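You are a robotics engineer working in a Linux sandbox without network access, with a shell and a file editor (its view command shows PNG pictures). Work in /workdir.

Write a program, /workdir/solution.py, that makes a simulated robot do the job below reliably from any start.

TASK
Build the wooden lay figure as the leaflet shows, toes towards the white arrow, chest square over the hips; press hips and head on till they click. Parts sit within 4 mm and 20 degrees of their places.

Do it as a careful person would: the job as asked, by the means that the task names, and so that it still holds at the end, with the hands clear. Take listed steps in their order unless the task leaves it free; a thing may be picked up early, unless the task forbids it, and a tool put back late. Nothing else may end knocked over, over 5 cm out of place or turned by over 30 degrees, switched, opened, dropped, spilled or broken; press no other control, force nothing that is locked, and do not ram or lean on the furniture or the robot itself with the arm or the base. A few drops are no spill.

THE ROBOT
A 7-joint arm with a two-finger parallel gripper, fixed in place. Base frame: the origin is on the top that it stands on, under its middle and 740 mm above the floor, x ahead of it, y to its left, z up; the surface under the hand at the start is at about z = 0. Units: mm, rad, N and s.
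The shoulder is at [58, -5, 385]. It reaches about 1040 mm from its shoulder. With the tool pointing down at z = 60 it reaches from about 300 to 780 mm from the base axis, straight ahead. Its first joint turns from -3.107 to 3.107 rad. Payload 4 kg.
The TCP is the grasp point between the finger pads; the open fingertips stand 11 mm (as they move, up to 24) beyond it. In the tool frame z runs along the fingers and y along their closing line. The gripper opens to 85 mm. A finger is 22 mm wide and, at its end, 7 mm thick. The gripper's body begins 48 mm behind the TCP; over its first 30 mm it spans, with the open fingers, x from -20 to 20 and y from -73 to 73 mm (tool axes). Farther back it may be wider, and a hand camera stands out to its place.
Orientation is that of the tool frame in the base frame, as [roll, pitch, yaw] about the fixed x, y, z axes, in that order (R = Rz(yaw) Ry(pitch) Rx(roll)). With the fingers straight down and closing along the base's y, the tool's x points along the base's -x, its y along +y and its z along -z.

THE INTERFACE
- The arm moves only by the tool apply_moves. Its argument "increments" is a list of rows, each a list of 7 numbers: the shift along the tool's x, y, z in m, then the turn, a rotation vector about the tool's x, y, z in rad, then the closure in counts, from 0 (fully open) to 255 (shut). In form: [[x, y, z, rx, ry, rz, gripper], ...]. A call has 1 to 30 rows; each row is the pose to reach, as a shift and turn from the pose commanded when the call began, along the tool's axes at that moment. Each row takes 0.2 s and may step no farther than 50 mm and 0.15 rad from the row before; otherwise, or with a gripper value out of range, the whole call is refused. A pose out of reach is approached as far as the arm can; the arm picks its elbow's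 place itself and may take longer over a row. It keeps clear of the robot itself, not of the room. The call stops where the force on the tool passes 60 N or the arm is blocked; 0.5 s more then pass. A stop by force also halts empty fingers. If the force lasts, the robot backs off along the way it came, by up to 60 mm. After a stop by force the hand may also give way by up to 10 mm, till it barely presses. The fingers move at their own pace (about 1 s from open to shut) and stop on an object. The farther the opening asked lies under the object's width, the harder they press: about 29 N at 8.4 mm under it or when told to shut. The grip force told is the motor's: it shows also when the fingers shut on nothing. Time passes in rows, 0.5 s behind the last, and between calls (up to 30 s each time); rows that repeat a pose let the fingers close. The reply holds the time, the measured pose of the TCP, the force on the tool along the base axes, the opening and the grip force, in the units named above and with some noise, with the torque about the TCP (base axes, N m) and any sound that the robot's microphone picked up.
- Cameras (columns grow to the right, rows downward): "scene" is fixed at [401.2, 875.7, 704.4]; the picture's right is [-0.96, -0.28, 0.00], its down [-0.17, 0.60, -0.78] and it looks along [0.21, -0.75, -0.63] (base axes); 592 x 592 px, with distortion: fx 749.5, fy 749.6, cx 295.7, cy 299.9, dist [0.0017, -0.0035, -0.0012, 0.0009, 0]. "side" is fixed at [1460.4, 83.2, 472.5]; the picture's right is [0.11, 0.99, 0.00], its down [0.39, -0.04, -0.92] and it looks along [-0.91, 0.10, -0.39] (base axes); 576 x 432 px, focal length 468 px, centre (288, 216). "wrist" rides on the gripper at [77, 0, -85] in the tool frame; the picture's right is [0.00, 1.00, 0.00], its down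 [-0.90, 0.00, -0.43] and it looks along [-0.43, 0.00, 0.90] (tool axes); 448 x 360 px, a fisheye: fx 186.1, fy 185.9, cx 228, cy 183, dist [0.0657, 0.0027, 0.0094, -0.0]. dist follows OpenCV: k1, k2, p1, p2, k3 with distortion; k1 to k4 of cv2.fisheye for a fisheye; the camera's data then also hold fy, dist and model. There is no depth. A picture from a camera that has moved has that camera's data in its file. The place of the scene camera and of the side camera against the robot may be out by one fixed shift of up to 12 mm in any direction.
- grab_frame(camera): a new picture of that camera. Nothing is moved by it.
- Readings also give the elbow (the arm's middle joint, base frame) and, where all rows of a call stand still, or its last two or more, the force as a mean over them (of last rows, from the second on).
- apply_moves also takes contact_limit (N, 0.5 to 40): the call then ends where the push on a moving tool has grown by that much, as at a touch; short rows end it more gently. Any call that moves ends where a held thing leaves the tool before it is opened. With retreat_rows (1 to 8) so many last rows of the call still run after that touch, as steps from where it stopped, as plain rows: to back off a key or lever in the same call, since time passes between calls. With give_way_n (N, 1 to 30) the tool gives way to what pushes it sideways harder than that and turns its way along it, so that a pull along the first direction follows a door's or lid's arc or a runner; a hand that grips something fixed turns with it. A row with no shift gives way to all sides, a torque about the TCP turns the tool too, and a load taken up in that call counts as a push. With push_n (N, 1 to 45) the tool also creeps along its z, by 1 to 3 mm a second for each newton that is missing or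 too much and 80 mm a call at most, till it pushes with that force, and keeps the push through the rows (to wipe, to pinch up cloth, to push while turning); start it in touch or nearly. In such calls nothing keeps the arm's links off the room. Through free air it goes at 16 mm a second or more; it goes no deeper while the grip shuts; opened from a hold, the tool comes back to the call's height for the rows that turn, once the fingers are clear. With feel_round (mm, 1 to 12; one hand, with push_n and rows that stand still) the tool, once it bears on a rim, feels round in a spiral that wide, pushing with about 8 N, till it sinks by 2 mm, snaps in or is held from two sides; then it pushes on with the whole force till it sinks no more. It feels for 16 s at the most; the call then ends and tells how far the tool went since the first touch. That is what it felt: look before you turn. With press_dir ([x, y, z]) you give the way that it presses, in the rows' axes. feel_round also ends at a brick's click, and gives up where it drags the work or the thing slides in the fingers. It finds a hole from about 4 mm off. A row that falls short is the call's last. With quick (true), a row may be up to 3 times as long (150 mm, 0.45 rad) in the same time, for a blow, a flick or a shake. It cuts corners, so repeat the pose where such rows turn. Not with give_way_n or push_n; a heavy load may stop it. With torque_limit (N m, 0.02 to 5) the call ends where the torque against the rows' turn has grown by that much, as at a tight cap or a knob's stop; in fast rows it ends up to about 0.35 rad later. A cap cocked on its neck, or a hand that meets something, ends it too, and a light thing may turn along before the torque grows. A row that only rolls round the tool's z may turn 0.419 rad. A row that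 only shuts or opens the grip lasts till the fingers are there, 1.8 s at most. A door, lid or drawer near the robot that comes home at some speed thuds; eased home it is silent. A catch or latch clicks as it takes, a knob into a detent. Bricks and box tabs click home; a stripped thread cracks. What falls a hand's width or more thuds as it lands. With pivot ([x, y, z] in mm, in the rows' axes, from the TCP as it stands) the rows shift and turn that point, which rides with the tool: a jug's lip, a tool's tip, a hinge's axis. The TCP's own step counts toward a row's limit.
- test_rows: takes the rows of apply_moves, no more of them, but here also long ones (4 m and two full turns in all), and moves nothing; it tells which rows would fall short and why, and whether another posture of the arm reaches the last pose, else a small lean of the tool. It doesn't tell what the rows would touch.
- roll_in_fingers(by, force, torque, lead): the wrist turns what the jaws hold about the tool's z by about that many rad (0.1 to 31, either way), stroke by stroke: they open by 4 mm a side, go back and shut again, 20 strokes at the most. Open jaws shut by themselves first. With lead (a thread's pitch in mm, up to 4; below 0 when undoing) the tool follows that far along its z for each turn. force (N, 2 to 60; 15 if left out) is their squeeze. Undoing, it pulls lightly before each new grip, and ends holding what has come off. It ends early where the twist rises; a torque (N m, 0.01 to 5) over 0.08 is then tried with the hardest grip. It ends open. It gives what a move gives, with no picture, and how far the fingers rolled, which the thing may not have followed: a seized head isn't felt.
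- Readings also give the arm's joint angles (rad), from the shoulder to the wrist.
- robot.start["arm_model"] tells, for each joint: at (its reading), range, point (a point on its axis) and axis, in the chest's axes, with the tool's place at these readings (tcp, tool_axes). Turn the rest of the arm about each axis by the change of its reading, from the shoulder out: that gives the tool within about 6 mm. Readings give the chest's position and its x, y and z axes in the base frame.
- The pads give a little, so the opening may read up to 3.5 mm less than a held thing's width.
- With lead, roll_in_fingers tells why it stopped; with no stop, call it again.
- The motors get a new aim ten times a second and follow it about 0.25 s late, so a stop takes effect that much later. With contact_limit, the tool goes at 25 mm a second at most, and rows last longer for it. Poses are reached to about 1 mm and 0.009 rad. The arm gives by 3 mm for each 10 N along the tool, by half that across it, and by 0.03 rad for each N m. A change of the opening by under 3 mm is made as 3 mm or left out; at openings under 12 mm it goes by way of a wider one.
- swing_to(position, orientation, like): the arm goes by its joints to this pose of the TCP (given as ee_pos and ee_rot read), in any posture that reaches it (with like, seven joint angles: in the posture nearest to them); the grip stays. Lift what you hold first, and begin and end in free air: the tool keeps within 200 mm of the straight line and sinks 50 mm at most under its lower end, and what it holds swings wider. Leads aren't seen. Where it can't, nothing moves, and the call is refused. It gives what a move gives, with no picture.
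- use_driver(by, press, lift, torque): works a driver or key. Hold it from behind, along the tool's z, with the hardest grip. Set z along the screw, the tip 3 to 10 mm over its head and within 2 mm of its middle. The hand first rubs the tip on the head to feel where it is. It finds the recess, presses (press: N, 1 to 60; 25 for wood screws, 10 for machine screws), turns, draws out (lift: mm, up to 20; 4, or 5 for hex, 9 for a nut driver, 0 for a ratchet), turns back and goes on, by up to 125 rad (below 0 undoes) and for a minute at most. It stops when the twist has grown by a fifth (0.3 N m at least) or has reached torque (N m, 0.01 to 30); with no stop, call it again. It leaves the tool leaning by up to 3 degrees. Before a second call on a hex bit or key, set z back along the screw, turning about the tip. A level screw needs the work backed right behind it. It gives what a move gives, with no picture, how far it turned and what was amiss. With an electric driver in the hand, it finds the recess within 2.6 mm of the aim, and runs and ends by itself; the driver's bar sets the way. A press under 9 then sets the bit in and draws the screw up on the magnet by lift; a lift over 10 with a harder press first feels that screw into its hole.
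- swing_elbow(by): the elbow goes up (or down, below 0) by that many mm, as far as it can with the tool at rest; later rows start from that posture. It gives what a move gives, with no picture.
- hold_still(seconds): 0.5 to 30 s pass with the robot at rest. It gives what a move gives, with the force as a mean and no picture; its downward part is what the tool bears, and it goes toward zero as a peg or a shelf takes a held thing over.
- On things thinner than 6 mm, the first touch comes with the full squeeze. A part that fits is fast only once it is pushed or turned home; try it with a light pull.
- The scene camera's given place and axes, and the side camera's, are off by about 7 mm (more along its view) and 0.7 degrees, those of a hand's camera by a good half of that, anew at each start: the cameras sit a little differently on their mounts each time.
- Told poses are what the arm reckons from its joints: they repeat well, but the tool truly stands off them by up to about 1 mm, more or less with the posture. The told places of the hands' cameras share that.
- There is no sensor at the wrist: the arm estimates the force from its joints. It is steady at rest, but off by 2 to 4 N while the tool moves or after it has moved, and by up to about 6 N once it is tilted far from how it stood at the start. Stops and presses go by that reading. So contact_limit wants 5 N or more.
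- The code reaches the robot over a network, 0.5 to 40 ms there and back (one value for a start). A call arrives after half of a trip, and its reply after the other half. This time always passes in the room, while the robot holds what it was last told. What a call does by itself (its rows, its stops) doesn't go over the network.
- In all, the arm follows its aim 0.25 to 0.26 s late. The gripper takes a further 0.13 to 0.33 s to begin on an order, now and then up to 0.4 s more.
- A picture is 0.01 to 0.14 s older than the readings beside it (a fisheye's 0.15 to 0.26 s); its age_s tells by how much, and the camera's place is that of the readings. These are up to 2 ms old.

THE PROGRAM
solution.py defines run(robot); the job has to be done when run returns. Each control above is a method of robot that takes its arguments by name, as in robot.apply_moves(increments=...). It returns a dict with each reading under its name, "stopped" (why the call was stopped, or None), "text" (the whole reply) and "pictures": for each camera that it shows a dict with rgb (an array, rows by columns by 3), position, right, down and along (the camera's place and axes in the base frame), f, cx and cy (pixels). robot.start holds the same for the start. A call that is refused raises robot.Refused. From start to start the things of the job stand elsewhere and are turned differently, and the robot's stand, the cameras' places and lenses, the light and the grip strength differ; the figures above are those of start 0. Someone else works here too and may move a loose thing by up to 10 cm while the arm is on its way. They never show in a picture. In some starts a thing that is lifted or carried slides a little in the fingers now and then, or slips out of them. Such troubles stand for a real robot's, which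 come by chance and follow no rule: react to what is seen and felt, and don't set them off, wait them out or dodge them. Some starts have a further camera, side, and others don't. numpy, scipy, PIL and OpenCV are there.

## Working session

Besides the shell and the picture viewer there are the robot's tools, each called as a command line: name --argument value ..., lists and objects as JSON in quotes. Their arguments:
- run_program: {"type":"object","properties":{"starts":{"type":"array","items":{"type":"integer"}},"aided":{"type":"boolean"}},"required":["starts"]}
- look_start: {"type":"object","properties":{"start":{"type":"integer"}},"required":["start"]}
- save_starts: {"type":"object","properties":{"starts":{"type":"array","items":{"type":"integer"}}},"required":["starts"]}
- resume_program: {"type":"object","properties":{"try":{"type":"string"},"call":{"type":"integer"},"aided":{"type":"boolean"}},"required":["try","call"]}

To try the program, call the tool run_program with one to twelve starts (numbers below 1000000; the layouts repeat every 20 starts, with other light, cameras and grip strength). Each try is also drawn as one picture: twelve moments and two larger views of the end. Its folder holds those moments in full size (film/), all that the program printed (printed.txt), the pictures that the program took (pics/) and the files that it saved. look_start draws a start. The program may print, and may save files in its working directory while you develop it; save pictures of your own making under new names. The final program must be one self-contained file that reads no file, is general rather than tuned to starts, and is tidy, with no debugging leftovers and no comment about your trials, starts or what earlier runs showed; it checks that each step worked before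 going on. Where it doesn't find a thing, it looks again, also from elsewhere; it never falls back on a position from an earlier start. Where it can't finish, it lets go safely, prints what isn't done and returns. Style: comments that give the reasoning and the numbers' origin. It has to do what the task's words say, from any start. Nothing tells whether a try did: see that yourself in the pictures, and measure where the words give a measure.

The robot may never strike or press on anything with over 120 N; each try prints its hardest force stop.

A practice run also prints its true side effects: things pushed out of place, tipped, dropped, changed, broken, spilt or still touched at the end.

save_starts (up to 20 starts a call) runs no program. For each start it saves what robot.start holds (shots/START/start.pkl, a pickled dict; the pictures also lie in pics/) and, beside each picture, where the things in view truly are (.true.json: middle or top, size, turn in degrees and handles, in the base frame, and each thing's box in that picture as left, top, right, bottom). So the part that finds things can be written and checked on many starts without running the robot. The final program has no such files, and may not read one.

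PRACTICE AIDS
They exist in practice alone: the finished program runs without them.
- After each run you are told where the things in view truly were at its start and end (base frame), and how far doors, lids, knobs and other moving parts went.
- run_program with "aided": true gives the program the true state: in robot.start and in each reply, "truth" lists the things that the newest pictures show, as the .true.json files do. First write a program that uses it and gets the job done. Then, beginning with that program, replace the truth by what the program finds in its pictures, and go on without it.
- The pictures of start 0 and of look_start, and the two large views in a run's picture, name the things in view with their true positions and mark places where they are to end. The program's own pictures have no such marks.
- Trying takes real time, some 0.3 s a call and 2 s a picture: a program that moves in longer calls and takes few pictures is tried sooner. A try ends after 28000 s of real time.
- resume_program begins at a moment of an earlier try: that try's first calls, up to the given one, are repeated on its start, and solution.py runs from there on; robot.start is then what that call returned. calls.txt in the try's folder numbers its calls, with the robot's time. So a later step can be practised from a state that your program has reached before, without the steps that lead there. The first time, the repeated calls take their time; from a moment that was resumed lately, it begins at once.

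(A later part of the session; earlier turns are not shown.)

```bash
cd /workdir; sed -n 330,660p src/m_job.py
```

```text
        for part in parts:
            self.room.trim("cloth", part, 40 * self.unrest)
            self.watch.lose(part)
        self.watch.to_search = True
        raise Trouble(f"there is no way to take the {kind}" if parts else f"the {kind} is nowhere to be seen")

    def bring_out(self, part, skew, without=()):
        """A plan that sets the part down at a roomy spot: properly if that can be, else tilted as it lies now."""
        if all(other in without for other in self.cover(part)):
            for rests, drop in ((safe_rests(part.kind), 0), ([grounded(part.kind, part.pose)], 4)):
                spots = parking(self.room, part, rests)
                if len(spots):
                    plan = self.planner(part, [Place(spots, drop=drop)], without).direct(part.pose, skew=skew)
                    if plan:
                        return plan
        return None

    def make_room(self, part, skew):
        """A plan that takes away the loose part which covers this one, or is most in the hand's way to it."""
        crowd = [other for other in self.watch.loose
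                 if other is not part and np.linalg.norm(other.middle - part.middle) < 200]
        then = crowd and self.bring_out(part, skew, crowd)
        if not then:
            return None
        hand = part.pose @ then.pick.reach, swept(then.pick.opening)
        other = min(self.cover(part) or crowd, key=lambda other: self.room.gap(*hand, other.cloud(), 100))
        return next(filter(None, (self.bring_out(other, skew) for skew in SKEWS)), None)

    # ---- Taking ----

    def go(self, posture):
        """Swing the arm to a posture by a clear way."""
        self.driver.get_clear()
        route = self.driver.route(posture, detours=300)
        if route is None:
            self.driver.nudge(20 * Z, contact_limit=8)  # so that the next try starts from elsewhere
            raise Trouble("there is no clear way for the arm")
        self.driver.swing(route)

    def bring(self, kind):
        """Move one part: into its seat, or to where it can be taken for that."""
        plan = self.choose(kind)
        note("PLAN", plan.part.kind, type(plan.put.place).__name__, desc(plan))
        self.approach(plan)
        self.take(plan)
        self.deliver(plan.put)

    def approach(self, plan):
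        """Come to BACK_OFF behind the grasp, and see from there just where the part is."""
        driver, watch, part, before = self.driver, self.watch, plan.part, plan.part.pose
        seat = next((seat for seat in self.figure.filled if seat.part is part), None)
        driver.get_clear()
        driver.grip(plan.pick.opening)
        if not seat:
            # Someone may have moved things, so the hand looks before it goes down among them.
            back = part.pose @ plan.pick.reach @ shift(-BACK_OFF * Z)
            above = driver.track(plan.pick.posture, [shift(Z * height) @ back for height in (40, 80)])
            route = above is not None and driver.route(above[-1])
            if route:
                driver.swing(route)
                watch.roll_call([driver.look()])
        if watch.to_search:
            raise Trouble("something has been moved")
        self.go(plan.pick.posture)
        views = watch.stereo([part])
        if seat:
            watch.follow_figure(views)
            watch.examine(seat, views)
        else:
            best_fit(part, views, [body for body in watch.bodies if body is not part])
            note("take", part.kind, len(views), part.match, *gap6(before, part.pose))
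            self.room.note(part)
            if part.match < 0.6:
                watch.lose(part)
            watch.roll_call(views)
        if (watch.to_search or pose_gap(part.kind, before, part.pose) > 8
                or not self.planner(part, [plan.put.place]).holds_good(plan)):
            tidy(part)
            raise Trouble(f"the {part.kind} does not lie as was thought")

    def take(self, plan):
        """Grasp the part and lift it."""
        driver, part, pick = self.driver, plan.part, plan.pick
        tool = part.pose @ pick.reach
        back = tool @ shift(-BACK_OFF * Z)
        driver.glide(back)
        driver.glide(tool, contact_limit=8)
        note(" at", driver.reading["stopped"], *gap6(tool, driver.tool))
        arrived = np.linalg.norm(driver.tool[:3, 3] - tool[:3, 3]) < 3
        if arrived:
            driver.grip(pick.width - SQUEEZE)
            driver.rest()
        note(" width", driver.width, pick.width, driver.reading["gripper_force"], *gap6(tool, driver.tool))
        if not arrived or abs(driver.width - pick.width) > 4:
            driver.grip(pick.opening)
            driver.glide(back)
            raise Trouble(f"the fingers did not get hold of the {part.kind}")
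        self.held, self.grip_width, self.fumbles = part, driver.width, 0
        # The hand settles while the fingers shut, and the part stays where it lies.
        self.first_hold = inv(driver.tool) @ tool @ inv(pick.grasp)
        driver.load = Body(part.kind, self.first_hold)
        if plan.lift:
            self.watch.remove(part)
            driver.nudge(Z * plan.lift, step=10, contact_limit=15)
            self.check_hold(driver.look())

    def check_grip(self):
        """Empty fingers shut to the opening that was asked, and hardly press."""
        driver, part = self.driver, self.held
        part.pose = driver.tool @ self.in_hand
        if driver.width < self.grip_width - 5 and driver.reading["gripper_force"] < 5:
            self.held = driver.load = None
            self.watch.lose(part)
            raise Trouble(f"the {part.kind} slipped out of the fingers")

    def check_hold(self, view):
        """See how the part sits in the fingers now.

        One picture tells distance and lean badly, so the pose at the grasp stays the starting
        point, till the picture plainly shows that the part has slid.
        """
        self.check_grip()
        seen, now = view.carried[0], self.in_hand
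        seen.pose = view.tool @ self.first_hold
        match = fit([seen], [view], (), (4, 3, 2, 2), (1.0, 0.025))[0]
        if match > 0.6 and seen.seen > 20:
            now = inv(view.tool) @ seen.pose
        if match < 0.8:
            seen.pose = view.tool @ self.first_hold
            slid = fit([seen], [view], (), (10, 7, 5, 3, 2, 2), (3.0, 0.1))[0]
            if slid > max(0.7, match + 0.15) and seen.seen > 20:
                now, match = inv(view.tool) @ seen.pose, slid
                self.first_hold = now = nearest_alike(seen.kind, now, self.in_hand)
        now = nearest_alike(seen.kind, now, self.in_hand)
        note(" hold", match, seen.seen, apply(now, mouth(seen.kind)) - apply(self.in_hand, mouth(seen.kind)),
             np.degrees(rotvec(now @ inv(self.in_hand))), self.driver.width)
        self.driver.load.pose, seen.pose = now, view.tool @ now

    # ---- Setting down ----

    def put_down(self):
        """Find a place for the held part as it now sits in the fingers: its seat if that can be, else the board."""
        part = self.held
        self.check_hold(self.driver.look())
        self.fumbles += 1
        due = next((seat.kind for seat in self.figure.seats if not seat.part), None)
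        vacant = self.figure.vacant(due) if due == part.kind and self.fumbles < 3 else []
        put = vacant and self.planner(part, vacant).put(inv(self.in_hand), self.grip_width)
        # At worst it is set down just as it is held, and falls over.
        for rests in ([rest @ spin for rest in safe_rests(part.kind) for spin in spins(part.kind)],
                      [grounded(part.kind, part.pose)]):
            spots = [] if put else parking(self.room, part, rests)
            if len(spots):
                put = self.planner(part, [Place(spots, drop=12)]).put(inv(self.in_hand), self.grip_width)
        if not put:
            raise Trouble(f"there is no place for the {part.kind}")
        note("PUT", part.kind, type(put.place).__name__, put.cost)
        self.deliver(put)

    def put_down_here(self):
        """The last resort: lower the held part till it touches, and let go."""
        driver = self.driver
        lowest = apply(driver.tool @ self.in_hand, self.held.shape.hull)[:, 2].min()
        driver.nudge(-Z * lowest, step=15, contact_limit=6)
        self.let_go()

    def deliver(self, put):
        self.go(put.posture)
        if isinstance(put.place, Seat):
            self.insert(put.place, put)
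        else:
            self.park(put.place.poses[put.index], put.drop)

    def park(self, pose, drop):
        """Set the held part down on the board."""
        driver, part = self.driver, self.held
        view = driver.look()
        self.check_hold(view)
        self.watch.roll_call([view])
        driver.glide(shift(Z * drop) @ pose @ inv(self.in_hand), contact_limit=5)
        note(" parked", driver.reading["stopped"], *gap6(pose @ inv(self.in_hand), driver.tool))
        self.let_go()
        part.pose = pose
        self.watch.add(tidy(part))

    def insert(self, seat, put):
        """Bring the hovering part into its seat. Misses shift the stand and turn the chest, so it is aimed anew."""
        driver, hunch = self.driver, Hunch(seat.kind == "hips")
        for _ in range(5):
            tool = self.take_aim(seat, put.index)
            felt = self.feel_in(seat, tool, hunch)
            if felt is not None:
                self.lower(seat, felt, put.drop)
                return
            driver.glide(shift(Z * seat.hover) @ tool, contact_limit=15)
        raise self.back_out(seat, tool, "did not find its way in")

    def take_aim(self, seat, index):
        """Measure the hovering part and the figure together; gives the tool's pose with the part in its seat."""
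        driver, watch, views = self.driver, self.watch, []

        def aim(new):
            views.extend(new)
            self.check_hold(views[-1])
            watch.follow_figure(views)
            return seat.poses[index] @ inv(self.in_hand)

        tool = aim(watch.stereo(self.figure.bodies))
        # A last look from just over the way in sees the part and the figure with the same errors.
        if driver.glide(shift(Z * (seat.depth + 10)) @ tool, contact_limit=8):
            driver.glide(shift(Z * seat.hover) @ tool)
            raise Trouble(f"the {seat.kind} met something on its way down")
        return aim([driver.look()])

    def feel_in(self, seat, tool, hunch):
        """Start the held part on its rod or in its hole; gives the tool's pose for the seat as it was felt, or None.

        Where the part bears on the rim, it is lifted and tried at the next likeliest spot: sliding
        it there would drag the loose stand along.
        """
        driver, rims = self.driver, []
        driver.clicked = False
        across = axes(tool[:3, 1], Z)[:3, :2]
        # A catch begins 3.5 mm down the way in. Other parts have to go in by more than they could give in the fingers.
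        needed = 3.5 if seat.clicks else 6.5

        def sunk():
            return tool[2, 3] + seat.depth - driver.tool[2, 3]

        def descend():
            driver.glide(shift(Z * (seat.depth - needed - 1.5)) @ tried, step=1.0, contact_limit=5)
            self.check_grip()

        # Each miss on a shoulder may drag its hole along by 0.5 mm, half of what the chamfer makes up for.
        for _ in range(2 if seat.carrier == "chest" else 6):
            x, y, twist = hunch.likeliest()
            tried = shift(across @ [x, y]) @ turn(Z * twist / LEG_X, seat.pose[:3, 3]) @ tool
            driver.glide(shift(Z * (seat.depth + 3)) @ tried, step=15)
            descend()
            note(" probe", np.array([x, y, twist]), driver.reading["stopped"] is not None, driver.tool[:3, 3] - tool[:3, 3] - Z * seat.depth, driver.reading["force"])
            # The arm misses its aim by up to 1 mm, so what counts is where the part really came down.
            hunch.rule_out([*([x, y] + (driver.tool - tried)[:3, 3] @ across), twist])
            rim = min(np.median(rims), 0.2) if len(rims) > 1 else 0.2
            rims.append(sunk())
            # Well below the rim it is in the chamfer, or at the catch, and a firmer push may do it.
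            # On a shoulder such a push would turn the chest, so there the pin has to be plainly in.
            if rim + (2.5 if seat.carrier == "chest" else 0.8) < sunk() < needed:
                driver.push_down(10 if seat.clicks else 7, 4.5 - min(sunk(), 2.5))
                if seat.clicks and 2.5 < sunk() < needed:
                    driver.push_down(16)
                elif not seat.clicks and sunk() > rims[-1] + 1.5:
                    descend()
                    if sunk() < needed:
                        raise self.back_out(seat, tool, "gave way in the fingers")
            if driver.clicked or sunk() > needed:
                return shift((driver.tool - tried)[:3, 3] * [1, 1, 0]) @ tried
            driver.nudge(Z * (sunk() + 3.5))
        return None

    def back_out(self, seat, tool, why):
        """Lift the held part off its seat, and give the Trouble. It will be parked: a new grasp may do better."""
        self.watch.remove(self.held)
        self.driver.nudge(Z * (tool[2, 3] + seat.hover - self.driver.tool[2, 3]), step=10, contact_limit=15)
        self.fumbles += 2
        return Trouble(f"the {seat.kind} {why}")

    def lower(self, seat, tool, drop):
        """Bring the part down to its seat, press it home if it is one that clicks, let go and look at it."""
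        driver, watch, part = self.driver, self.watch, self.held
        if seat.clicks:
            if not driver.clicked:
                driver.push_down(24)  # the pads begin to slide at about 28 N
            note(" pressed", driver.clicked, driver.tool[:3, 3] - tool[:3, 3], driver.reading["force"])
            # Without a click it may as well be beside its rod, and would fall if it were let go.
            if not driver.clicked:
                raise self.back_out(seat, tool, "did not click")
            seat.clicked = True
        elif driver.tool[2, 3] > tool[2, 3] + drop + 2:
            driver.glide(shift(Z * (drop + 0.5)) @ tool, step=5, contact_limit=10)
            note(" down", driver.reading["stopped"], driver.tool[:3, 3] - tool[:3, 3], driver.reading["force"], extra(driver.reading))
        high = 0 if seat.clicked else driver.tool[2, 3] - tool[2, 3]
        self.let_go()
        seat.aside, seat.high, seat.turned = np.zeros(2), 0.0, 0.0
        watch.seat(part, seat)
        watch.to_review = True
        views = watch.stereo([part])
        watch.follow_figure(views)
        best = watch.examine(seat, views, high)
        note(" seated", seat.kind, len(views), best.match, best.seen)
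        # Where these pictures leave a doubt, and whenever the figure is complete, it is looked at from all sides.
        watch.to_review = best.match < 0.7 or best.seen < 30 or all(seat.part for seat in self.figure.seats)
        self.unrest = 0.0

    def let_go(self):
        """Open the fingers a little, and back off along them."""
        driver = self.driver
        driver.grip(self.grip_width + LET_GO)
        self.held = driver.load = None
        driver.glide(driver.aim @ driver.drift @ shift(-BACK_OFF * Z), step=10)

    def mend(self, seat):
        """Take a seated part again, turn it right and push it down."""
        driver, part = self.driver, seat.part
        seat.mended += 1
        note("MEND", seat.kind, seat.high, np.degrees(seat.turned), seat.clicked)
        plan = self.planner(part, [Place([seat.sitting(0, 0)], hover=0)]).direct(part.pose, 0, patience=THOROUGH)
        if not plan:
            raise Trouble(f"there is no way to take the {seat.kind} again")
        note("PLAN", desc(plan))
        self.approach(plan)
        if not seat.sits_well():
            self.take(plan)
            tool = seat.sitting(0, 0) @ inv(self.in_hand)
            driver.glide(shift(Z * (driver.tool[2, 3] - tool[2, 3])) @ tool)
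            driver.clicked = False
            self.lower(seat, tool, 0)


def cheapest(plans):
    return min((plan for plan in plans if plan), key=lambda plan: plan.cost, default=None)


def run(robot):
    job = Job(robot)
    job.work()
    job.finish()
```

```bash
cd /workdir; cat src/l_figure.py src/a_head.py
```

```text
# --------------------------------------------------------------------------
# The figure
# --------------------------------------------------------------------------

PLAY = 0.5  # mm that a part can shift on its rod


class Seat(Place):
    """A place in the figure, given in the frame of the body whose rod or hole makes it.

    twist is how far a part may be turned in it: by as much as moves the far side of what it
    carries by 2 mm, half of what the task allows.
    """

    def __init__(self, figure, kind, carrier, local, depth, drop, twist=np.pi):
        self.figure, self.kind, self.carrier, self.local = figure, kind, carrier, local
        self.depth, self.drop, self.twist = depth, drop, twist
        # An arm's limb hangs beside the chest, so a swing must end with all of it above the chest.
        self.hover = max(depth + HOVER, 15 - SHAPES[kind].hull[:, 2].min())
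        self.part, self.mended = None, 0
        self.clicks, self.clicked = kind in ("hips", "head"), False
        self.aside, self.high, self.turned = np.zeros(2), 0.0, 0.0  # how the part sits here

    @property
    def pose(self):
        return self.figure.body(self.carrier).pose @ self.local

    @property
    def poses(self):
        return self.pose @ np.array(alike(self.kind))

    def sitting(self, high, turned):
        """The pose of a part that sits this high and this far turned. An arm's weight tips it by its pin's play."""
        tipped = turn(Y * 0.035, -11 * Z) if self.kind == "arm" else np.eye(4)
        return self.pose @ shift([*self.aside, high]) @ turn(Z * turned) @ tipped

    def record(self, pose, high):
        """Keep what can be true of a fitted pose: the part can only turn on its rod, and shift by its play."""
        off = inv(self.pose) @ nearest_alike(self.kind, pose, self.pose)
        aside = apply(off, mouth(self.kind) / 2)[:2]
        self.aside, self.high = aside / max(1, np.linalg.norm(aside) / PLAY), high
        self.turned = 0.0 if self.kind == "hips" else rotvec(off)[2]

    def sits_well(self):
        """A round part has nothing to catch on: if it is a little high, the next one bears it down."""
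        down = self.high < (4 if self.kind in ROUND else 2.5) or not self.figure.may_hang(self)
        return down and abs(self.turned) < self.twist and self.clicked == self.clicks


class Figure:
    """The stand, and the seats in the order of the leaflet with what sits in them."""

    def __init__(self, stand):
        self.stand = stand
        legs = [X * x for x in (-LEG_X, LEG_X)]
        # Heights add up the parts' lengths; a depth is what then is left of the rod (or the pin's length).
        self.seats = [Seat(self, *row) for row in (
            *[("shin", "stand", shift(leg + DISC_TOP * Z), 125, 4, 0.18) for leg in legs],
            *[("thigh", "stand", shift(leg + 87 * Z), 63, 4) for leg in legs],
            ("hips", "stand", shift(143 * Z), 7, 0),
            ("ball", "hips", shift(28 * Z), 74, 8),
            ("chest", "hips", shift(44 * Z), 58, 4, 0.06),
            *[("arm", "chest", turn(Z * yaw) @ shift([SHOULDER_X, 0, 50]), 22, 12, 0.13) for yaw in (0, np.pi)],
            ("head", "hips", shift(94 * Z), 8, 0))]
        self.chest = next(seat for seat in self.seats if seat.kind == "chest")

    @property
    def filled(self):
        return [seat for seat in self.seats if seat.part]

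    @property
    def bodies(self):
        return [self.stand] + [seat.part for seat in self.filled]

    def body(self, kind):
        return next(body for body in self.bodies if body.kind == kind)

    def vacant(self, kind):
        """The empty seats for a kind of part whose rod or hole is there."""
        kinds = [body.kind for body in self.bodies]
        return [seat for seat in self.seats if seat.kind == kind and not seat.part and seat.carrier in kinds]

    def arrange(self):
        """Put each seated part where its seat has it; the arms go with the chest."""
        for seat in self.filled:
            seat.part.pose = seat.sitting(seat.high, seat.turned)

    def located(self, bodies, views, others):
        """The stand's pose where these bodies of the figure are fitted to the pictures as one, or None."""
        group = Group(bodies)
        before, best = group.pose, (0.5, None)
        for reaches, doubt in (((4, 3, 2, 2), (1.5, 0.01)), ((12, 8, 5, 3, 2, 2), (8, 0.1))):
            match = fit([group], views, others, reaches, doubt, upright)[0]
            note(" follow", len(bodies), len(views), match, group.seen, *gap6(before, group.pose))
            if group.seen < 60:  # too little of it shows to tell
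                best = (1.0, before)
            elif match > best[0]:
                best = (match + 0.05, group.pose)
            group.pose = before
            if best[0] > 0.85:
                break
        return best[1]

    def follow(self, views, others):
        """Fit the figure as a whole to the pictures, since the stand is loose; tells whether it was found."""
        whole = lower = self.located(self.bodies, views, others)
        # The chest turns freely and takes the arms along, so they have no say in how the stand is turned.
        below = [body for body in self.bodies if body.kind not in ("chest", "arm")]
        if len(below) < len(self.bodies):
            lower = self.located(below, views, others)
        if whole is None and lower is None:
            return False
        place, forward = (lower if whole is None else whole)[:3, 3], self.stand.pose[:3, 1]
        # The parts' play on their rods can pass for a turn of 1.5 degrees; only the arrow tells it better.
        if lower is not None and angle(lower[:3, 1], forward) > 0.026:
            forward = lower[:3, 1]
        alone = Body("stand", axes(forward, Z, place))
        fit([alone], views, [other for other in others if other is not self.stand], (3, 2, 2), (1.0, 0.02), upright)
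        Group(self.bodies).pose = axes(alone.pose[:3, 1], Z, place)
        return True

    def may_hang(self, seat):
        """Whether a part could sit too high. It can't once it, or a part over it on the rods, has clicked."""
        return seat.kind == "arm" or not any(other.clicked for other in self.seats[self.seats.index(seat):])

    def examine(self, seat, views, others, highest=0.0):
        """Fit the part in a seat, where it may have turned or hung up as high as highest; gives the best fit."""
        riders = [other.part for other in self.filled if other.carrier == seat.kind == "chest"]
        others = [other for other in others if other is not seat.part and other not in riders]

        def tried(high, turned):
            part = Body(seat.kind, seat.sitting(high, turned))
            arms = [Body(arm.kind, part.pose @ inv(seat.part.pose) @ arm.pose) for arm in riders]
            part.match = fit([part], views, others + arms, (4, 3, 2, 2), (0.6, 0.1), threaded(part.pose))[0]
            # What shows counts for or against a pose; hanging up is rare, so it needs the clearer case.
            part.high, part.worth = high, (part.match - 0.5 - 0.06 * (high > 0)) * np.sqrt(min(part.seen, 100))
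            return part

        ways = [tried(high, seat.turned) for high in {0.0, seat.high * self.may_hang(seat)}]
        if self.may_hang(seat) and (highest > 2.5 or max(way.match for way in ways) < 0.8):
            ways += [tried(high, seat.turned) for high in np.arange(3, max(highest, min(seat.depth, 24)) + 1, 3)]
        best = max(ways, key=lambda way: way.worth)
        if seat.twist < np.pi:
            # A fit finds a turn from 0.1 rad off. A wrong turn can match 85%, so the nearer ones are always tried.
            far = 0.4 if best.match > 0.85 else 1.2
            ways += [tried(high, turned) for high in {0.0, best.high} for turned in span(-far, far, 0.2)]
        best = max(ways, key=lambda way: way.worth)
        if best.match > 0.6 and best.seen > 30:
            seat.record(best.pose, best.high)
            self.arrange()
        note("  exam", seat.kind, len(views), len(ways), best.match, best.seen, seat.aside, seat.high, np.degrees(seat.turned))
        return best


def threaded(pose):
    """A hold for fit: the part keeps this pose's lean and height, which pictures from above tell badly."""
    def hold(body):
        lean = np.column_stack([np.eye(6)[3:5], np.cross(body.pose[:3, 2], pose[:3, 2])[:2]]) / 0.01
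        return np.vstack([lean, np.append(np.eye(6)[2], pose[2, 3] - body.pose[2, 3]) / 0.3])
    return hold


"""Builds the wooden lay figure on its stand, in the order of the leaflet.

1. The wrist camera looks the table over. Measured shapes of the board, the stand and the ten parts
   are fitted to the edges in its pictures, which also shows how the camera sits on its mount.
2. For each part a grasp is searched that has room both on the table and at the part's seat. Where
   there is none, the part is first set down in the open and taken anew.
3. Over the seat, the held part and the figure are measured together. The rod or hole is then felt
   for with a light touch, and hips and head are pressed on till a click is heard.
4. Each part is looked at once it sits, and the whole figure at the end. What has been moved or has
   slipped is searched for again; what sits turned or too high is taken again and set right.

Units are mm, rad and N, in the robot's base frame unless another is named.
"""

import copy
import functools
import itertools
import re
from dataclasses import dataclass

import cv2
import numpy as np
from numpy.linalg import inv
from scipy import ndimage
from scipy.spatial import ConvexHull, cKDTree
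from scipy.spatial.transform import Rotation

X, Y, Z = np.eye(3)


# --------------------------------------------------------------------------
# Geometry; a pose is a 4 x 4 matrix
# --------------------------------------------------------------------------

def unit(v):
    v = np.asarray(v, float)
    return v / np.maximum(np.linalg.norm(v, axis=-1, keepdims=True), 1e-12)


def frame(rotation=None, position=(0, 0, 0)):
    T = np.eye(4)
    if rotation is not None:
        T[:3, :3] = rotation
    T[:3, 3] = position
    return T


def shift(v):
    return frame(None, v)


def turn(vector, about=(0, 0, 0)):
    """The turn by a rotation vector about a point."""
    R = cv2.Rodrigues(np.asarray(vector, float))[0]
    return frame(R, np.asarray(about, float) - R @ about)


def axes(y, z, position=(0, 0, 0)):
    """The frame with this z axis whose y axis comes nearest to y."""
    z = unit(z)
    x = unit(np.cross(y, z))
    return frame(np.column_stack([x, np.cross(z, x), z]), position)


def apply(T, points):
    return np.asarray(points, float) @ T[:3, :3].T + T[:3, 3]


def rotvec(T):
    return Rotation.from_matrix(T[..., :3, :3]).as_rotvec()


def roll_pitch_yaw(T):
    """A pose's orientation as the robot takes it. The roll is found last, so a pitch of 90 degrees does no harm."""
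    yaw, pitch = np.arctan2(T[1, 0], T[0, 0]), np.arctan2(-T[2, 0], np.hypot(T[0, 0], T[1, 0]))
    rest = turn(-pitch * Y) @ turn(-yaw * Z) @ T
    return [float(np.arctan2(rest[2, 1], rest[1, 1])), float(pitch), float(yaw)]


def angle(a, b):
    return np.arccos(np.clip(np.sum(unit(a) * unit(b), axis=-1), -1, 1))


def heading(yaw):
    return np.array([np.cos(yaw), np.sin(yaw), 0.0])


def between(A, B, share):
    """The pose that lies this share of the straight way from A to B."""
    D = inv(A) @ B
    return A @ shift(share * D[:3, 3]) @ turn(share * rotvec(D))


def grid(*ranges):
    """All combinations of the ranges' values, one to a row."""
    return np.stack(np.meshgrid(*ranges, indexing="ij"), -1).reshape(-1, len(ranges)).astype(float)


def span(low, high, step):
    """Even steps of at most this size, both ends included."""
    return np.linspace(low, high, max(2, int(np.ceil((high - low) / step)) + 1))


def box_points(low, high, step):
    """Points on the faces of an upright box."""
    points = grid(*[span(a, b, step) for a, b in zip(low, high)])
    return points[(np.isclose(points, low) | np.isclose(points, high)).any(1)]


def thin(points, step):
    """One of the points from each cube of this size."""
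    return points[np.unique(np.round(points / step) @ [1, 4096, 4096 ** 2], return_index=True)[1]]


class Trouble(Exception):
    """A step did not work out; the message says which."""
```

```bash
cd /workdir; cat src/j_plan.py
```

```text
# --------------------------------------------------------------------------
# Choosing a grasp that serves both for taking a part up and for setting it down.
# Choices are weighed by costs: 0 is an upright hand with room all round, 1 is about one real drawback.
# --------------------------------------------------------------------------

ALL_ROUND = [heading(yaw) for yaw in np.arange(24) * np.pi / 12]


def level_pinches(kind):
    """The pinches with a level closing line that a lying part offers: its two outermost points face each other."""
    hull, lying = SHAPES[kind].hull, rest_poses(kind)[0]
    for closing in [heading(yaw) @ lying[:3, :3] for yaw in np.arange(48) * np.pi / 24]:
        a, b = hull[np.argmax(hull @ closing)], hull[np.argmin(hull @ closing)]
        if angle(a - b, closing) < 0.3:  # well inside the friction cone of rubber on wood
            yield (a + b) / 2, [closing], (a - b) @ closing, 0.6


# Where a part can be pinched: (middle between the pads, closing lines, width, cost).
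PINCHES = {
    "shin": [(41 * Z, ALL_ROUND, 18.2, 0), (31 * Z, [Z, -Z], 62.0, 0.6)],
    "thigh": [(41 * Z, ALL_ROUND, 22.0, 0), (28 * Z, [Z, -Z], 56.0, 0.6)],
    "hips": [(9 * Z, [X, -X], 52.2, 0), (9 * Z, [Y, -Y], 31.4, 0),
             ([14, 0, 14], [Z, -Z], 28.0, 0.6), ([-14, 0, 14], [Z, -Z], 28.0, 0.6)],
    "ball": [(8 * Z, ALL_ROUND, 26.6, 0), (8 * Z, [Z, -Z], 16.0, 0.3)],
    "chest": [(40 * Z, [Y, -Y], 34.6, 0), (40 * Z, [X, -X], 57.8, 0.5), (25 * Z, [Z, -Z], 50.0, 0.6)],
    "arm": [([8.8, 0, 4], [X, -X], 28.4, 0), ([0, 0, -5.5], [Z, -Z], 33.0, 0.8),
            ([5, 0, 5.5], [Y, -Y], 13.8, 0), ([5, 0, 8], [Y, -Y], 13.8, 0.1),
            *[([LIMB_X, 0, z], ALL_ROUND, width, cost) for z, width, cost in
              ((-13, 14.4, 0.3), (-33, 12.6, 0.3), (-53, 12.0, 0.3), (-83, 11.0, 0.9))]],
    "head": [(28 * Z, ALL_ROUND, 27.8, 0), *level_pinches("head")],
}
# Where on the pad the pinch lies: (back from the tip, off the pad's middle, cost). Near an edge it holds worse.
PADS = [(depth, side, deep + 0.05 * abs(side)) for depth, deep in ((11, 0), (7.5, 0.15), (5, 0.45), (3.5, 0.9))
        for side in (0, -3.5, 3.5, -7, 7)] + [(2.5, -8.5, 2.0), (2.5, 8.5, 2.0)]
BACK_OFF = 45.0  # mm behind a grasp from which the hand comes in along its fingers
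HOVER = 40.0     # mm over a part's way in at which the swings begin and end
LET_GO = 7.0     # mm by which the fingers open to let go
SQUEEZE = 9.0    # mm under a part's width at which they press their hardest


class Place:
    """Where a part is to go: the poses that will do, and how far it slides down into them.

    drop is how far above its seat the part may be let go, where the fingers have no room lower down,
    and hover how far above it the swing ends.
    """

    def __init__(self, poses, drop=0.0, hover=HOVER):
        self.poses, self.depth, self.drop, self.hover = poses, 0.0, drop, hover


@dataclass
class Pick:
    """How to take a part: the tool's pose in the part's frame before and after the fingers shut, and
    the posture at BACK_OFF behind it."""
    cost: float
    reach: np.ndarray
    grasp: np.ndarray
    width: float
    opening: float
    posture: np.ndarray


@dataclass
class Put:
    """How to set a part down: which of the place's poses it gets, and the posture in which it hovers."""
    cost: float
    place: Place
    index: int
    drop: float
    posture: np.ndarray


@dataclass
class Plan:
    """How to move a part; lift is how far it is first raised straight up."""
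    cost: float
    part: Body
    lift: float
    pick: Pick
    put: Put


@functools.lru_cache(maxsize=None)
def grasp_table(kind):
    """Tool poses in the part's frame, with their widths and costs: a row for each way in, a column for each pad."""
    pinches = [(axes(closing, np.cross(closing, Z if abs(closing[2]) < 1 else X), middle) @ turn(Y * lean), width, cost)
               for middle, closings, width, cost in PINCHES[kind]
               for closing in closings for lean in np.arange(48) * np.pi / 24]
    poses = np.array([[pose @ shift([side, 0, depth - finger_tip(width)]) for depth, side, _ in PADS]
                      for pose, width, _ in pinches])
    widths, costs = np.array([pinch[1:] for pinch in pinches]).T
    return poses, widths, costs[:, None] + np.array(PADS)[:, 2]


def pinch_points(kind):
    """For each way in, the middle between the pads."""
    grasps, widths, _ = grasp_table(kind)
    return grasps[:, 0, :3, 3] + (finger_tip(widths) - PADS[0][0])[:, None] * grasps[:, 0, :3, 2]


def threading_costs(kind):
    """For each way in, what speaks against it where the part is to go on a rod or into a hole."""
    grasps = grasp_table(kind)[0][:, 0]
    sight = unit((grasps @ MOUNT)[:, :3, 3] - mouth(kind))
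    # A camera that looks across the bore has to judge the way in by distance, its weakest sense.
    costs = 1.2 * np.maximum(0, 0.6 - sight[:, 2])
    if kind == "arm":
        costs += 0.4 * (np.abs(sight[:, 1]) < 0.45 * sight[:, 0])  # the limb hides the pin
    # A push that passes the pinch at a distance turns the part between the pads.
    return costs + 0.07 * np.abs(np.sum(np.cross(pinch_points(kind), Z) * grasps[:, :3, 1], 1))


def askew(kind, pose, skew):
    """The grasp table's poses turned by skew about the upright line through each pinch.

    Fingers that shut from there swivel a lying part into line. That gives the hand new ways
    in where the part is far off or hemmed in.
    """
    grasps = grasp_table(kind)[0]
    if not skew:
        return grasps
    return np.array([turn(skew * pose[2, :3], pinch) for pinch in pinch_points(kind)])[:, None] @ grasps


def swept(width):
    """The room that the hand takes while it comes in or backs off along its fingers."""
    return hand_boxes(width) - [[0, 0, BACK_OFF], [0, 0, 0]]


@functools.lru_cache(maxsize=None)
def clears_itself(kind, way, pad):
    """Whether the hand can come in to a grasp of the table without meeting the part itself."""
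    grasps, widths, _ = grasp_table(kind)
    return any(Room.gap(grasps[way, pad], swept(widths[way] + 2 * spare), SHAPES[kind].sparse, 2) > 0.5
               for spare in (6.0, 2.5))


def tight(gap):
    """The cost of passing something at this distance; 1.5 mm is what pictures and arm may be off together."""
    return np.where(gap > 1.5, 3 / np.clip(gap, 1.5, 6) - 0.5, np.inf)


def parking(room, part, rests):
    """The rest poses, turned all round, at the four roomiest spots of the board within easy reach (540 mm)."""
    spots = apply(room.board.pose, grid(span(-270, 270, 20), span(-85, 85, 20), [BOARD_TOP]))
    free = cKDTree(room.points([part, "rim"])[:, :2]).query(spots[:, :2])[0] - part.shape.radius
    worth = np.where(free > 10, np.minimum(free, 70) - 0.2 * np.abs(np.linalg.norm(spots, axis=1) - 540), -np.inf)
    rests = [rest @ twin for rest in rests for twin in twins(part.kind)]
    poses = []
    for _ in range(4):
        if worth.max() > -np.inf:
            spot = spots[worth.argmax()]
            worth[np.linalg.norm(spots - spot, axis=1) < 90] = -np.inf
            poses += [shift(spot) @ turn(Z * yaw) @ rest for yaw in np.arange(12) * np.pi / 6 for rest in rests]
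    return np.array(poses).reshape(-1, 4, 4)


class Planner:
    """Searches for the grasps that bring a part to one of some places; it keeps what it has worked out.

    After a failure, unrest adds a random cost to each way in and each goal, so that the next try is a different one.
    """

    def __init__(self, driver, part, places, unrest=0.0, without=()):
        self.driver, self.room, self.kin, self.part, self.unrest = driver, driver.room, driver.kin, part, unrest
        self.grasps, self.widths, costs = grasp_table(part.kind)
        self.costs = costs + unrest * driver.random.random((len(costs), 1))
        if places[0].depth:
            self.costs += threading_costs(part.kind)[:, None]
        self.goals = [(place, index) for place in places for index in range(len(place.poses))]
        self.poses = np.concatenate([place.poses for place in places])
        self.whim = unrest * driver.random.random(len(self.poses))
        self.onward = self.rough_cost(self.poses @ self.grasps[:, None, 0])
        self.points = self.room.points([part, *without])
        self.near = self.room.around(self.points, self.poses[:, :3, 3])
        self.known = {}

    def rough_cost(self, tools):
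        """A quick rating of tool poses: upright is best; infinite where the arm or the table plainly rules them out."""
        wrist = tools[..., :3, 3] - self.kin.wrist * tools[..., :3, 2]
        stretch = np.linalg.norm(wrist - self.kin.points[1], axis=-1) / (self.kin.upper + self.kin.fore)
        up = tools[..., 2, :]
        lean, cant = np.arccos(np.clip(-up[..., 2], -1, 1)), np.abs(up[..., 1])  # of the fingers and the closing line
        lowest = np.minimum(up @ [-60, 0, -64, 1], up @ [100, 0, -80, 1])  # the corners of the hand's box and camera
        possible = (stretch > 0.3) & (stretch < 0.985) & (lean < 1.62) & (cant < 0.45) & (lowest > 0)
        return np.where(possible, 0.35 * lean ** 2 + 2 * cant + 8 * np.maximum(stretch - 0.9, 0), np.inf)

    def floor_cost(self, tools, width):
        return 0.4 * tight(self.room.floor_gaps(tools, hand_boxes(width)) + 0.4)

    def posture_for(self, way):
        """(cost, posture): the easiest posture from which the arm can follow this way of tool poses."""
        postures = self.kin.postures(way[0])
        for q in postures[np.argsort(self.driver.effort(postures) + 2 * self.kin.strain(postures))][:4]:
            followed = self.driver.track(q, way)
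            if followed is not None and self.room.arm_gap(followed, self.points) > 12:
                return self.kin.strain(followed).max(), q
        return np.inf, None

    def room_to_take(self, pose, reach, grasp, width, lift, near):
        """(cost, opening) for coming in over the part at this pose and lifting it."""
        best, tool = (np.inf, None), pose @ reach
        swivel = np.linalg.norm(rotvec(inv(reach) @ grasp))
        if swivel > 0.01 and self.room.gap(tool @ inv(grasp), self.part.shape.boxes, near, 2) < 0:
            return best
        # Askew, the part takes more room between the 22 mm wide pads.
        for spare in (6.0, 4.0, 2.5) + (8.5, 11.0) * int(swivel > 0.01):
            opening = min(width + 2 * spare, 85)
            boxes = swept(opening)
            if best[0] > tight(spare + 1):
                # The part itself and the table's height are better known than the neighbours.
                gap = min(self.room.gap(reach, boxes, self.part.shape.sparse, 6) + 1,
                          3 * self.room.floor_gap(tool, boxes), self.room.gap(tool, boxes, near, 6))
                best = min(best, (tight(gap), opening), key=lambda choice: choice[0])
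        rising = [shift(Z * height) @ tool for height in span(0, lift, 10)]
        return best if best[1] and self.room.gap(rising, hand_boxes(width), near, 2, 1.5) > 1.5 else (np.inf, None)

    def room_to_put(self, tool, width, place):
        """(cost, drop) for bringing the part down to its place and letting go of it."""
        best, boxes = (np.inf, None), swept(width + LET_GO)
        for drop in np.arange(0, place.drop + 0.1, 2.0):
            raised = shift(Z * drop) @ tool
            if best[0] > 0.08 * drop:
                gap = self.room.gap(raised, boxes, self.near, 6)
                cost = 0.08 * drop + tight(gap) + self.floor_cost(raised, width)[0]
                above = [shift(Z * height) @ tool for height in span(drop, place.hover, 10)]
                if cost < best[0] and self.room.gap(above, hand_boxes(width), self.near, 2, 1.5) > 1.5:
                    best = (cost, drop)
        return best

    def once(self, method, tool, *more):
        """The method's answer for a tool pose, worked out once: turned parts give the same poses many times over."""
        key = (method.__name__, np.round(tool + 1e-4, 2).tobytes())
            self.known[key] = method(tool, *more)

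    def blocked(self, tool, width, near):
        """Whether something is in the hand's way, wherever on the pads the pinch lies."""
        return self.room.gap(tool, swept(width + 5) + [[8.5, 0, 0], [-8.5, 0, -8.5]], near, 2) < 1.5

    def posture_to_put(self, tool, place, drop):
        high, low = (shift(Z * height) @ tool for height in (place.hover, drop))
        return self.posture_for([high, low, low @ shift(-BACK_OFF * Z)])

    def open_goals(self, way):
        """The twelve likeliest goals at which the hand has room when it holds the part by this way in."""
        def is_open(j):
            tool = shift(Z * self.goals[j][0].drop) @ self.poses[j] @ self.grasps[way, 0]
            return np.isfinite(self.onward[way, j]) and not self.once(self.blocked, tool, self.widths[way], self.near)

        if way not in self.known:
            self.known[way] = list(itertools.islice(filter(is_open, np.argsort(self.onward[way])), 12))
        return self.known[way]

    def put(self, grasp, width, budget=np.inf, goals=None):
        """The cheapest way under budget to set the part down from this grasp, or None.

        Goals that turn out to be beyond the arm are struck from the list.
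        """
        best, tools = None, self.poses @ grasp
        rough = self.rough_cost(tools) + self.whim
        goals = list(np.argsort(rough)) if goals is None else goals
        for j in goals[:]:
            place, index = self.goals[j]
            room, drop = self.once(self.room_to_put, tools[j], width, place) if rough[j] < budget else (np.inf, None)
            if rough[j] + room < budget:
                strain, posture = self.once(self.posture_to_put, tools[j], place, drop)
                if posture is None:
                    goals.remove(j)
                elif rough[j] + room + strain < budget:
                    best = Put(rough[j] + room + strain, place, index, drop, posture)
                    budget = best.cost - 0.05
        return best

    def direct(self, pose, lift=HOVER, budget=np.inf, patience=400, skew=0.0):
        """The cheapest way found under budget to bring the part from this pose to a place in one grasp, or None."""
        # First the ways in that the arm reaches at both ends; then the pads that stay off the table.
        reaches = askew(self.part.kind, pose, skew)
        first = self.costs + self.rough_cost(pose @ reaches[:, 0])[:, None]
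        second = self.onward.min(1)
        first[first.min(1) + second >= budget] = np.inf
        for i in np.flatnonzero(np.isfinite(first[:, 0])):
            first[i] += self.floor_cost(pose @ reaches[i], self.widths[i])
        # Pads of one way in tend to fail together, so its later pads wait till other ways were tried.
        bound = first + second[:, None]
        order = np.argsort(bound + 0.12 * np.argsort(np.argsort(first, 1), 1), None)
        near = self.room.around(self.points, apply(pose, [self.part.shape.middle]))
        best, shut = None, {}
        for i, pad in zip(*np.unravel_index(order[np.isfinite(bound.flat[order])], bound.shape)):
            if bound[i, pad] >= budget:
                continue
            reach, grasp, width = reaches[i, pad], self.grasps[i, pad], self.widths[i]
            if i not in shut:
                shut[i] = self.blocked(pose @ reaches[i, 0], width, near)
            if shut[i] or not clears_itself(self.part.kind, i, pad) or not self.open_goals(i):
                continue
            patience -= 1
            if patience < 0:
                break
            room, opening = self.room_to_take(pose, reach, grasp, width, lift, near)
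            put = self.put(grasp, width, budget - first[i, pad] - room, self.open_goals(i)) if opening else None
            if put:
                # The thinned points may be 4 mm too kind, so a grasp that passes is checked against all.
                room, opening = self.room_to_take(pose, reach, grasp, width, lift, self.points)
                tool = pose @ reach
                strain, posture = self.posture_for([tool @ shift(-BACK_OFF * Z), tool, shift(Z * lift) @ tool])
                pick = Pick(first[i, pad] + room + strain, reach, grasp, width, opening, posture)
                shut[i] = posture is None
                if pick.cost + put.cost < budget:
                    best = Plan(pick.cost + put.cost, self.part, lift, pick, put)
                    budget, patience = best.cost - 0.05, min(patience, 60)
        return best

    def holds_good(self, plan):
        """Whether the hand still has room for the plan's grasp, now that things have been seen from close by."""
        pick = plan.pick
        room, opening = self.room_to_take(self.part.pose, pick.reach, pick.grasp, pick.width, plan.lift, self.points)
        pick.opening = opening or pick.opening
        return room < pick.cost + 0.7

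    def detour(self, lift=HOVER, budget=np.inf, patience=24):
        """The first leg of the cheapest way found that sets the part down on the board for a new grasp, or None."""
        poses = parking(self.room, self.part, safe_rests(self.part.kind))
        there = self.costs[:, :1] + self.rough_cost(poses @ self.grasps[:, None, 0])
        first = (self.rough_cost(self.part.pose @ self.grasps[:, 0])[:, None] + there).min(0)
        bound = first + (there + self.onward.min(1)[:, None]).min(0)
        best, order = None, bound.copy()
        for _ in range(patience):
            if not np.isfinite(order).any():
                break
            k = order.argmin()
            # Poses like one that was tried tend to fare alike, so they wait their turn.
            same_turn = np.sum(poses[:, :3, :3] * poses[k, :3, :3], (1, 2)) > 2.6  # within 37 degrees
            same_side_up = poses[:, 2, :3] @ poses[k, 2, :3] > 0.9
            order += 0.3 * same_turn + 0.1 * same_side_up
            order[k] = np.inf
            second = self.direct(poses[k], budget=budget - first[k], patience=120)
            if second:
                leg = Planner(self.driver, self.part, [Place([poses[k]])], self.unrest)
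                plan = leg.direct(self.part.pose, lift, budget - second.cost, 200)
                if plan:
                    plan.cost += second.cost
                    best, budget = plan, plan.cost - 0.25
        return best
```

```bash
cd /workdir; cat src/g_drive.py; cat w/mk.sh; ls w; cat w/exp1.py
```

```text
# --------------------------------------------------------------------------
# Moving
# --------------------------------------------------------------------------

def closure_for(width):
    """The closure in counts that gives this opening: 0 is 85 mm, 255 is shut."""
    return int(np.clip(round((85.1 - width) / 0.332), 0, 255))


class Driver:
    """Moves the arm clear of what the room holds, works the fingers and takes pictures."""

    CLEAR = 10.0  # mm kept round the hand and its load on the way between places

    def __init__(self, robot):
        self.robot, self.reading = robot, robot.start
        self.kin = Kinematics(robot.start)
        self.room = Room(self.kin)
        self.mountings = {camera: Mounting() for camera in ("wrist", "scene")}
        self.closure, self.clicked, self.random = 0, False, np.random.default_rng(0)
        self.load = None  # the held part, with its pose in the tool frame
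        self.view = None  # the wrist camera's last picture
        self.aim, self.drift = self.told, np.eye(4)

    @property
    def joints(self):
        return np.array(self.reading["joint angles"], float)

    @property
    def width(self):
        return float(self.reading["gripper_width"])

    @property
    def told(self):
        return frame(Rotation.from_euler("xyz", self.reading["ee_rot"]).as_matrix(), self.reading["ee_pos"])

    @property
    def tool(self):
        """The tool's pose. The camera's told place is the finer reading, so the last picture trims it."""
        return self.told @ self.drift

    def clearance(self, poses, points, enough=20.0, too_close=-np.inf):
        """Least distance (up to enough) of the hand and its load at these poses from the points and the table."""
        solids = [(poses, hand_boxes(self.width))]
        if self.load:
            solids.append((poses @ self.load.pose, self.load.shape.boxes))
        for solid in solids:
            enough = min(enough, self.room.floor_gap(*solid))
            if enough > too_close:
                enough = self.room.gap(*solid, points, enough, too_close)
        return enough

    def call(self, control, **arguments):
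        """Work one of the robot's controls; keep the readings, and whether a click was heard."""
        self.reading = control(**arguments)
        self.clicked |= bool(re.search(r"^heard:.*(click|snap)", self.reading["text"], re.MULTILINE))

    def rest(self):
        self.call(self.robot.hold_still, seconds=0.5)

    def look(self, camera="wrist"):
        """A picture, after a rest that is longer than a picture's age."""
        self.rest()
        picture = self.robot.grab_frame(camera=camera)["pictures"][camera]
        if camera != "wrist":
            return View(picture, self.mountings[camera])
        self.mountings[camera].tell(inv(self.told) @ told_place(picture))
        self.view = View(picture, self.mountings[camera], self.width)
        self.drift = inv(self.told) @ self.view.tool
        if self.load:
            self.view.carried = [Body(self.load.kind, self.view.tool @ self.load.pose)]
        return self.view

    def grip(self, width):
        self.closure = closure_for(width)
        self.move(np.zeros((1, 6)))

    def move(self, rows, **options):
        """Run rows of (shift in mm, turn); tells whether something stopped them."""
        increments = [[*map(float, row[:3] / 1000), *map(float, row[3:]), self.closure] for row in rows]
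        self.call(self.robot.apply_moves, increments=increments, **options)
        stopped = self.reading["stopped"] is not None
        self.aim = self.aim @ frame(turn(rows[-1][3:])[:3, :3], rows[-1][:3])
        # Rows count from the commanded pose, which the arm follows in steps of 1 mm and 0.009 rad.
        # Keeping track of it saves adding that error twice; after a stop it is no longer known.
        miss = inv(self.aim) @ self.told
        if stopped or "push_n" in options or np.linalg.norm(miss[:3, 3]) > 2.5 or np.linalg.norm(rotvec(miss)) > 0.025:
            self.aim = self.told
        return stopped

    def glide(self, goal, step=30.0, **options):
        """A straight move with rows of at most step mm; tells whether something stopped it."""
        way = inv(self.aim @ self.drift) @ goal
        way = np.concatenate([way[:3, 3], rotvec(way)])
        # A row may turn by 0.15 rad at most, and a call may have 30 rows.
        count = int(np.clip(np.ceil(max(np.linalg.norm(way[:3]) / step, np.linalg.norm(way[3:]) / 0.12)), 1, 30))
        return self.move(np.outer(np.arange(1, count + 1) / count, way), **options)

    def nudge(self, offset, **options):
        """A straight move by this offset (base axes) from where the tool is aimed."""
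        return self.glide(shift(offset) @ self.aim @ self.drift, **options)

    def push_down(self, most, far=6.5):
        """Press with a growing force till a click is heard, the force is most or the tool sank far; then ease off.

        The arm gives twice as much along the tool as across it, so a leaning tool has to aim
        that much more along itself, or it would shove the loose stand aside.
        """
        start, idle = self.told, self.reading["force"][2]
        way = np.append(unit(-start[2, :3] * [1, 1, 2]), np.zeros(3))
        sent = sunk = 0.0
        while not self.clicked and self.reading["force"][2] - idle < most and sunk < far and sent < 16:
            self.move([way])
            sent, sunk = sent + 1, (inv(start) @ self.told)[:3, 3] @ way[:3]
            note("  push", sent, sunk, self.reading["force"][2] - idle, self.clicked)
        self.move([-(sent - sunk + 0.3) * way])
        self.aim = self.told

    def get_clear(self):
        """Rise gently till hand and arm are clear of everything, as a route needs them to be."""
        points = self.room.points()
        for _ in range(6):
            gap = min(self.clearance(self.tool, points), self.room.arm_gap(self.joints, points))
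            if gap > 3 or self.nudge(20 * Z, contact_limit=10):
                return

    def can_glide(self, ways, points, margin):
        """Whether the straight moves (from, to) are clear, and the arm can follow the first."""
        poses = np.array([between(*way, share) for way in ways for share in (0.2, 0.4, 0.7, 1)])
        if self.clearance(poses, points, margin + 1, margin) <= margin:
            return False
        postures = self.track(self.joints, poses[[1, 3]])
        return postures is not None and self.room.arm_gap(postures, points) > 8

    def track(self, q, poses):
        """The postures that follow the poses from q on, or None where the arm can't."""
        postures = []
        for goal in poses:
            found, arrived = self.kin.solve(goal, q)
            if not arrived[0] or np.abs(found[0] - q).max() > 1.0:
                return None
            q = found[0]
            postures.append(q)
        return np.array(postures)

    def free(self, a, b, points, margin):
        """Whether the swing from posture a to b is clear."""
        ends = self.kin.forward([a, (a + b) / 2, b])[0]
        way = np.linalg.norm(np.diff(ends[:, :3, 3], axis=0), axis=1).sum()
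        q = np.linspace(a, b, int(max(way / 12, np.abs(a - b).max() / 0.08)) + 2)
        return (self.room.arm_gap(q, points) > margin
                and self.clearance(self.kin.forward(q)[0], points, margin + 1, margin) > margin)

    def route(self, goal, detours=0):
        """Postures to swing through to reach the posture goal: straight, or over what is in the way.

        Failing that, so many detours by way of a random posture are tried.
        """
        points, ends = self.room.points(), np.array([self.joints, goal])
        poses = self.kin.forward(ends)[0]
        # An end that is itself close to something sets the margin for the leg that touches it.
        margins = [min(self.CLEAR, 0.7 * self.clearance(T, points)) for T in poses]
        margins[0] = min(margins[0], 0.7 * self.room.arm_gap(self.joints, points))  # the arm picks its elbow itself
        if margins[1] < 0.3:
            return None
        if min(margins) > 0.6 * self.CLEAR and self.free(*ends, points, min(margins)):
            return [goal]
        ups, downs, margin = [[ends[0]]], [[goal]], min(self.CLEAR, 1.4 * max(margins))
        for height in sorted({*(poses[:, 2, 3].max() + 40, poses[:, 2, 3].min() + 60), 200, 290, 380, 470}):
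            up, down = (self.climb(q, T, height, points, own) for q, T, own in zip(ends, poses, margins))
            if up and down and self.free(up[-1], down[-1], points, margin):
                return up[1:] + down[::-1]
            ups.append(up or ups[-1]), downs.append(down or downs[-1])
        # A swing that folds the wrist over dips on its way; leaning the shoulder back at half way lifts it.
        for _ in range(detours):
            up, down = (legs[self.random.integers(len(legs))] for legs in (ups, downs))
            over = (up[-1] + down[-1]) / 2 + self.random.normal(-0.4 * np.eye(7)[1], 0.3)
            if self.kin.strain(over) < 2 and all(self.free(leg[-1], over, points, margin) for leg in (up, down)):
                return up[1:] + [over] + down[::-1]
        return None

    def climb(self, q, T, height, points, margin):
        """A clear way from posture q up to a TCP height: straight up, slanting, or first out from under something."""
        rise = height - T[2, 3]
        if rise < 5:
            return [q]
        inward = -unit(T[:3, 3] * [1, 1, 0])
        ways = [[way / way[2] * rise] for way in (Z, Z + 0.6 * inward, Z - 0.5 * T[:3, 2], Z - 0.6 * inward)]
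        asides = [far * heading(k * np.pi / 4) for far in (30, 70) for k in range(8)]
        ways += [[aside, aside + rise * Z] for aside in asides]
        for way in ways:
            leg = [q]
            for a, b in zip([0 * Z] + way, way):
                end = self.track(leg[-1], [shift(a + (b - a) * s) @ T for s in (0.33, 0.67, 1)])
                if end is None or not self.free(leg[-1], end[-1], points, margin):
                    break
                leg.append(end[-1])
            else:
                return leg
        return None

    def swing(self, route):
        """Swing through the postures, in steps that keep well within a swing's limits (200 mm aside, 50 down)."""
        for goal in route:
            begin = self.joints
            if np.abs(goal - begin).max() < 0.004:
                continue
            for count in range(int(np.ceil(np.abs(goal - begin).max() / 1.3)), 30):
                q = np.linspace(begin, goal, 2 * count + 1)
                spots = self.kin.forward(q)[0][:, :3, 3]
                bow = spots[1::2] - (spots[:-1:2] + spots[2::2]) / 2
                if np.linalg.norm(bow, axis=1).max() < 100 and bow[:, 2].min() > -30:
                    break
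            for posture in q[2::2]:
                self.swing_to(posture)

    def swing_to(self, posture):
        """One swing; where the robot refuses it, the same way in halves."""
        T = self.kin.forward(posture)[0][0]
        try:
            self.call(self.robot.swing_to, position=T[:3, 3].tolist(), orientation=roll_pitch_yaw(T),
                      like=posture.tolist())
        except self.robot.Refused as refusal:
            if np.abs(posture - self.joints).max() < 0.15:
                self.kin.refused.append(posture)
                raise Trouble(f"the robot refused a swing ({refusal})") from None
            self.swing_to((self.joints + posture) / 2)
            self.swing_to(posture)
        self.aim = T
        if self.reading["stopped"] or np.linalg.norm(self.tool[:3, 3] - T[:3, 3]) > 10:
            self.aim = self.told
            raise Trouble(f"a swing ended early ({self.reading['stopped']})")

    def effort(self, q):
        """What speaks against postures: the way there, and their strain."""
        return 0.3 * np.abs(q - self.joints) @ [1.5, 1.5, 0.7, 1, 0.6, 0.8, 0.4] + self.kin.strain(q)

    def go_to_any(self, choices, tries=12):
        """Swing to the best of the (cost, tool pose) choices that is clear and in reach; tells if one was."""
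        self.get_clear()
        points, found = self.room.points(), []
        for cost, T in sorted(choices, key=lambda choice: choice[0]):
            if len(found) >= tries or (found and cost > min(found)[0]):
                break
            if self.clearance(T, points, 20, self.CLEAR) > 1.5 * self.CLEAR:
                q = self.kin.postures(T)
                if len(q):
                    efforts = self.effort(q)
                    found.append((cost + efforts.min(), q[efforts.argmin()].tolist()))
        for _, q in sorted(found):
            route = self.route(np.array(q))
            if route:
                self.swing(route)
                return True
        return False


cd /workdir; sh w/bld.sh; cat w/core.py w/dev_hook.py w/${1:-exp1}.py > solution.py; python -m py_compile solution.py
a.png
all.py
b.png
ba0.py
bench
bench.py
bld.sh
bx.py
cal14.pkl
cl.py
core.py
core_old.py
dbg.py
det.py
dev_hook.py
e.py
e1.py
e2.py
e3.py
e4.py
e5.py
ed.py
exp1.py
exp2.py
exp3.py
exp4.py
exp5.py
explore2.py
explore3.py
fin.py
geo.py
hd.py
hd2.py
hd3.py
hd4.py
heads.pkl
ld.py
lf.py
lg.py
m0.png
m1.png
m2.png
m3.png
mk.sh
mont.py
notes.txt
o1.txt
o2.txt
o3.txt
p1.py
p2.py
p3.py
p4.py
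parts0.pkl
parts1.pkl
parts22.pkl
parts24.pkl
parts27.pkl
parts30.pkl
parts32.pkl
parts39.pkl
pl.py
ps.py
pv.py
r130.py
r130b.py
r130c.py
r144.py
rect.py
rp.py
sb.png
sb.py
sh_arm.png
sh_ball.png
sh_chest.png
sh_head.png
sh_hips.png
shapes1.pkl
shp.py
shp1.py
shp2.py
sim.py
sim2.py
sm.py
st
st.py
sv
t1.py
t10.py
t11.py
t12.py
t13.py
t14.py
t2.py
t3.py
t4.py
t5.py
t6.py
t7.py
t8.py
t9.py
top.py
tr.py
tru.py
viz.py
why.py

RESUME=None
CAP=1500
_next=Job.next_step
def next_step(s):
    if Rec.me.n>CAP: note('END cap'); return None
    step=_next(s)
    if not step: note('END')
    elif s.figure: s.watch.survey.views=[]; dump(s,'ck%d.pkl'%Rec.me.n)
    return step
Job.next_step=next_step
def run(robot):
    t=time.time()
    if RESUME:
        robot=Rec(robot,RESUME[1]); job=undump('/workdir/runs/%s/ck%d.pkl'%RESUME); job.driver.reading=robot.start
    else:
        robot=Rec(robot); job=Job(robot)
    try:
        try: job.work()
        finally: job.finish()
    except Exception: traceback.print_exc()
    finally:
        dump(dict(job=job,log=robot.log,views=ALLVIEWS),'log.pkl'); print(round(time.time()-t),round(robot.t))
```

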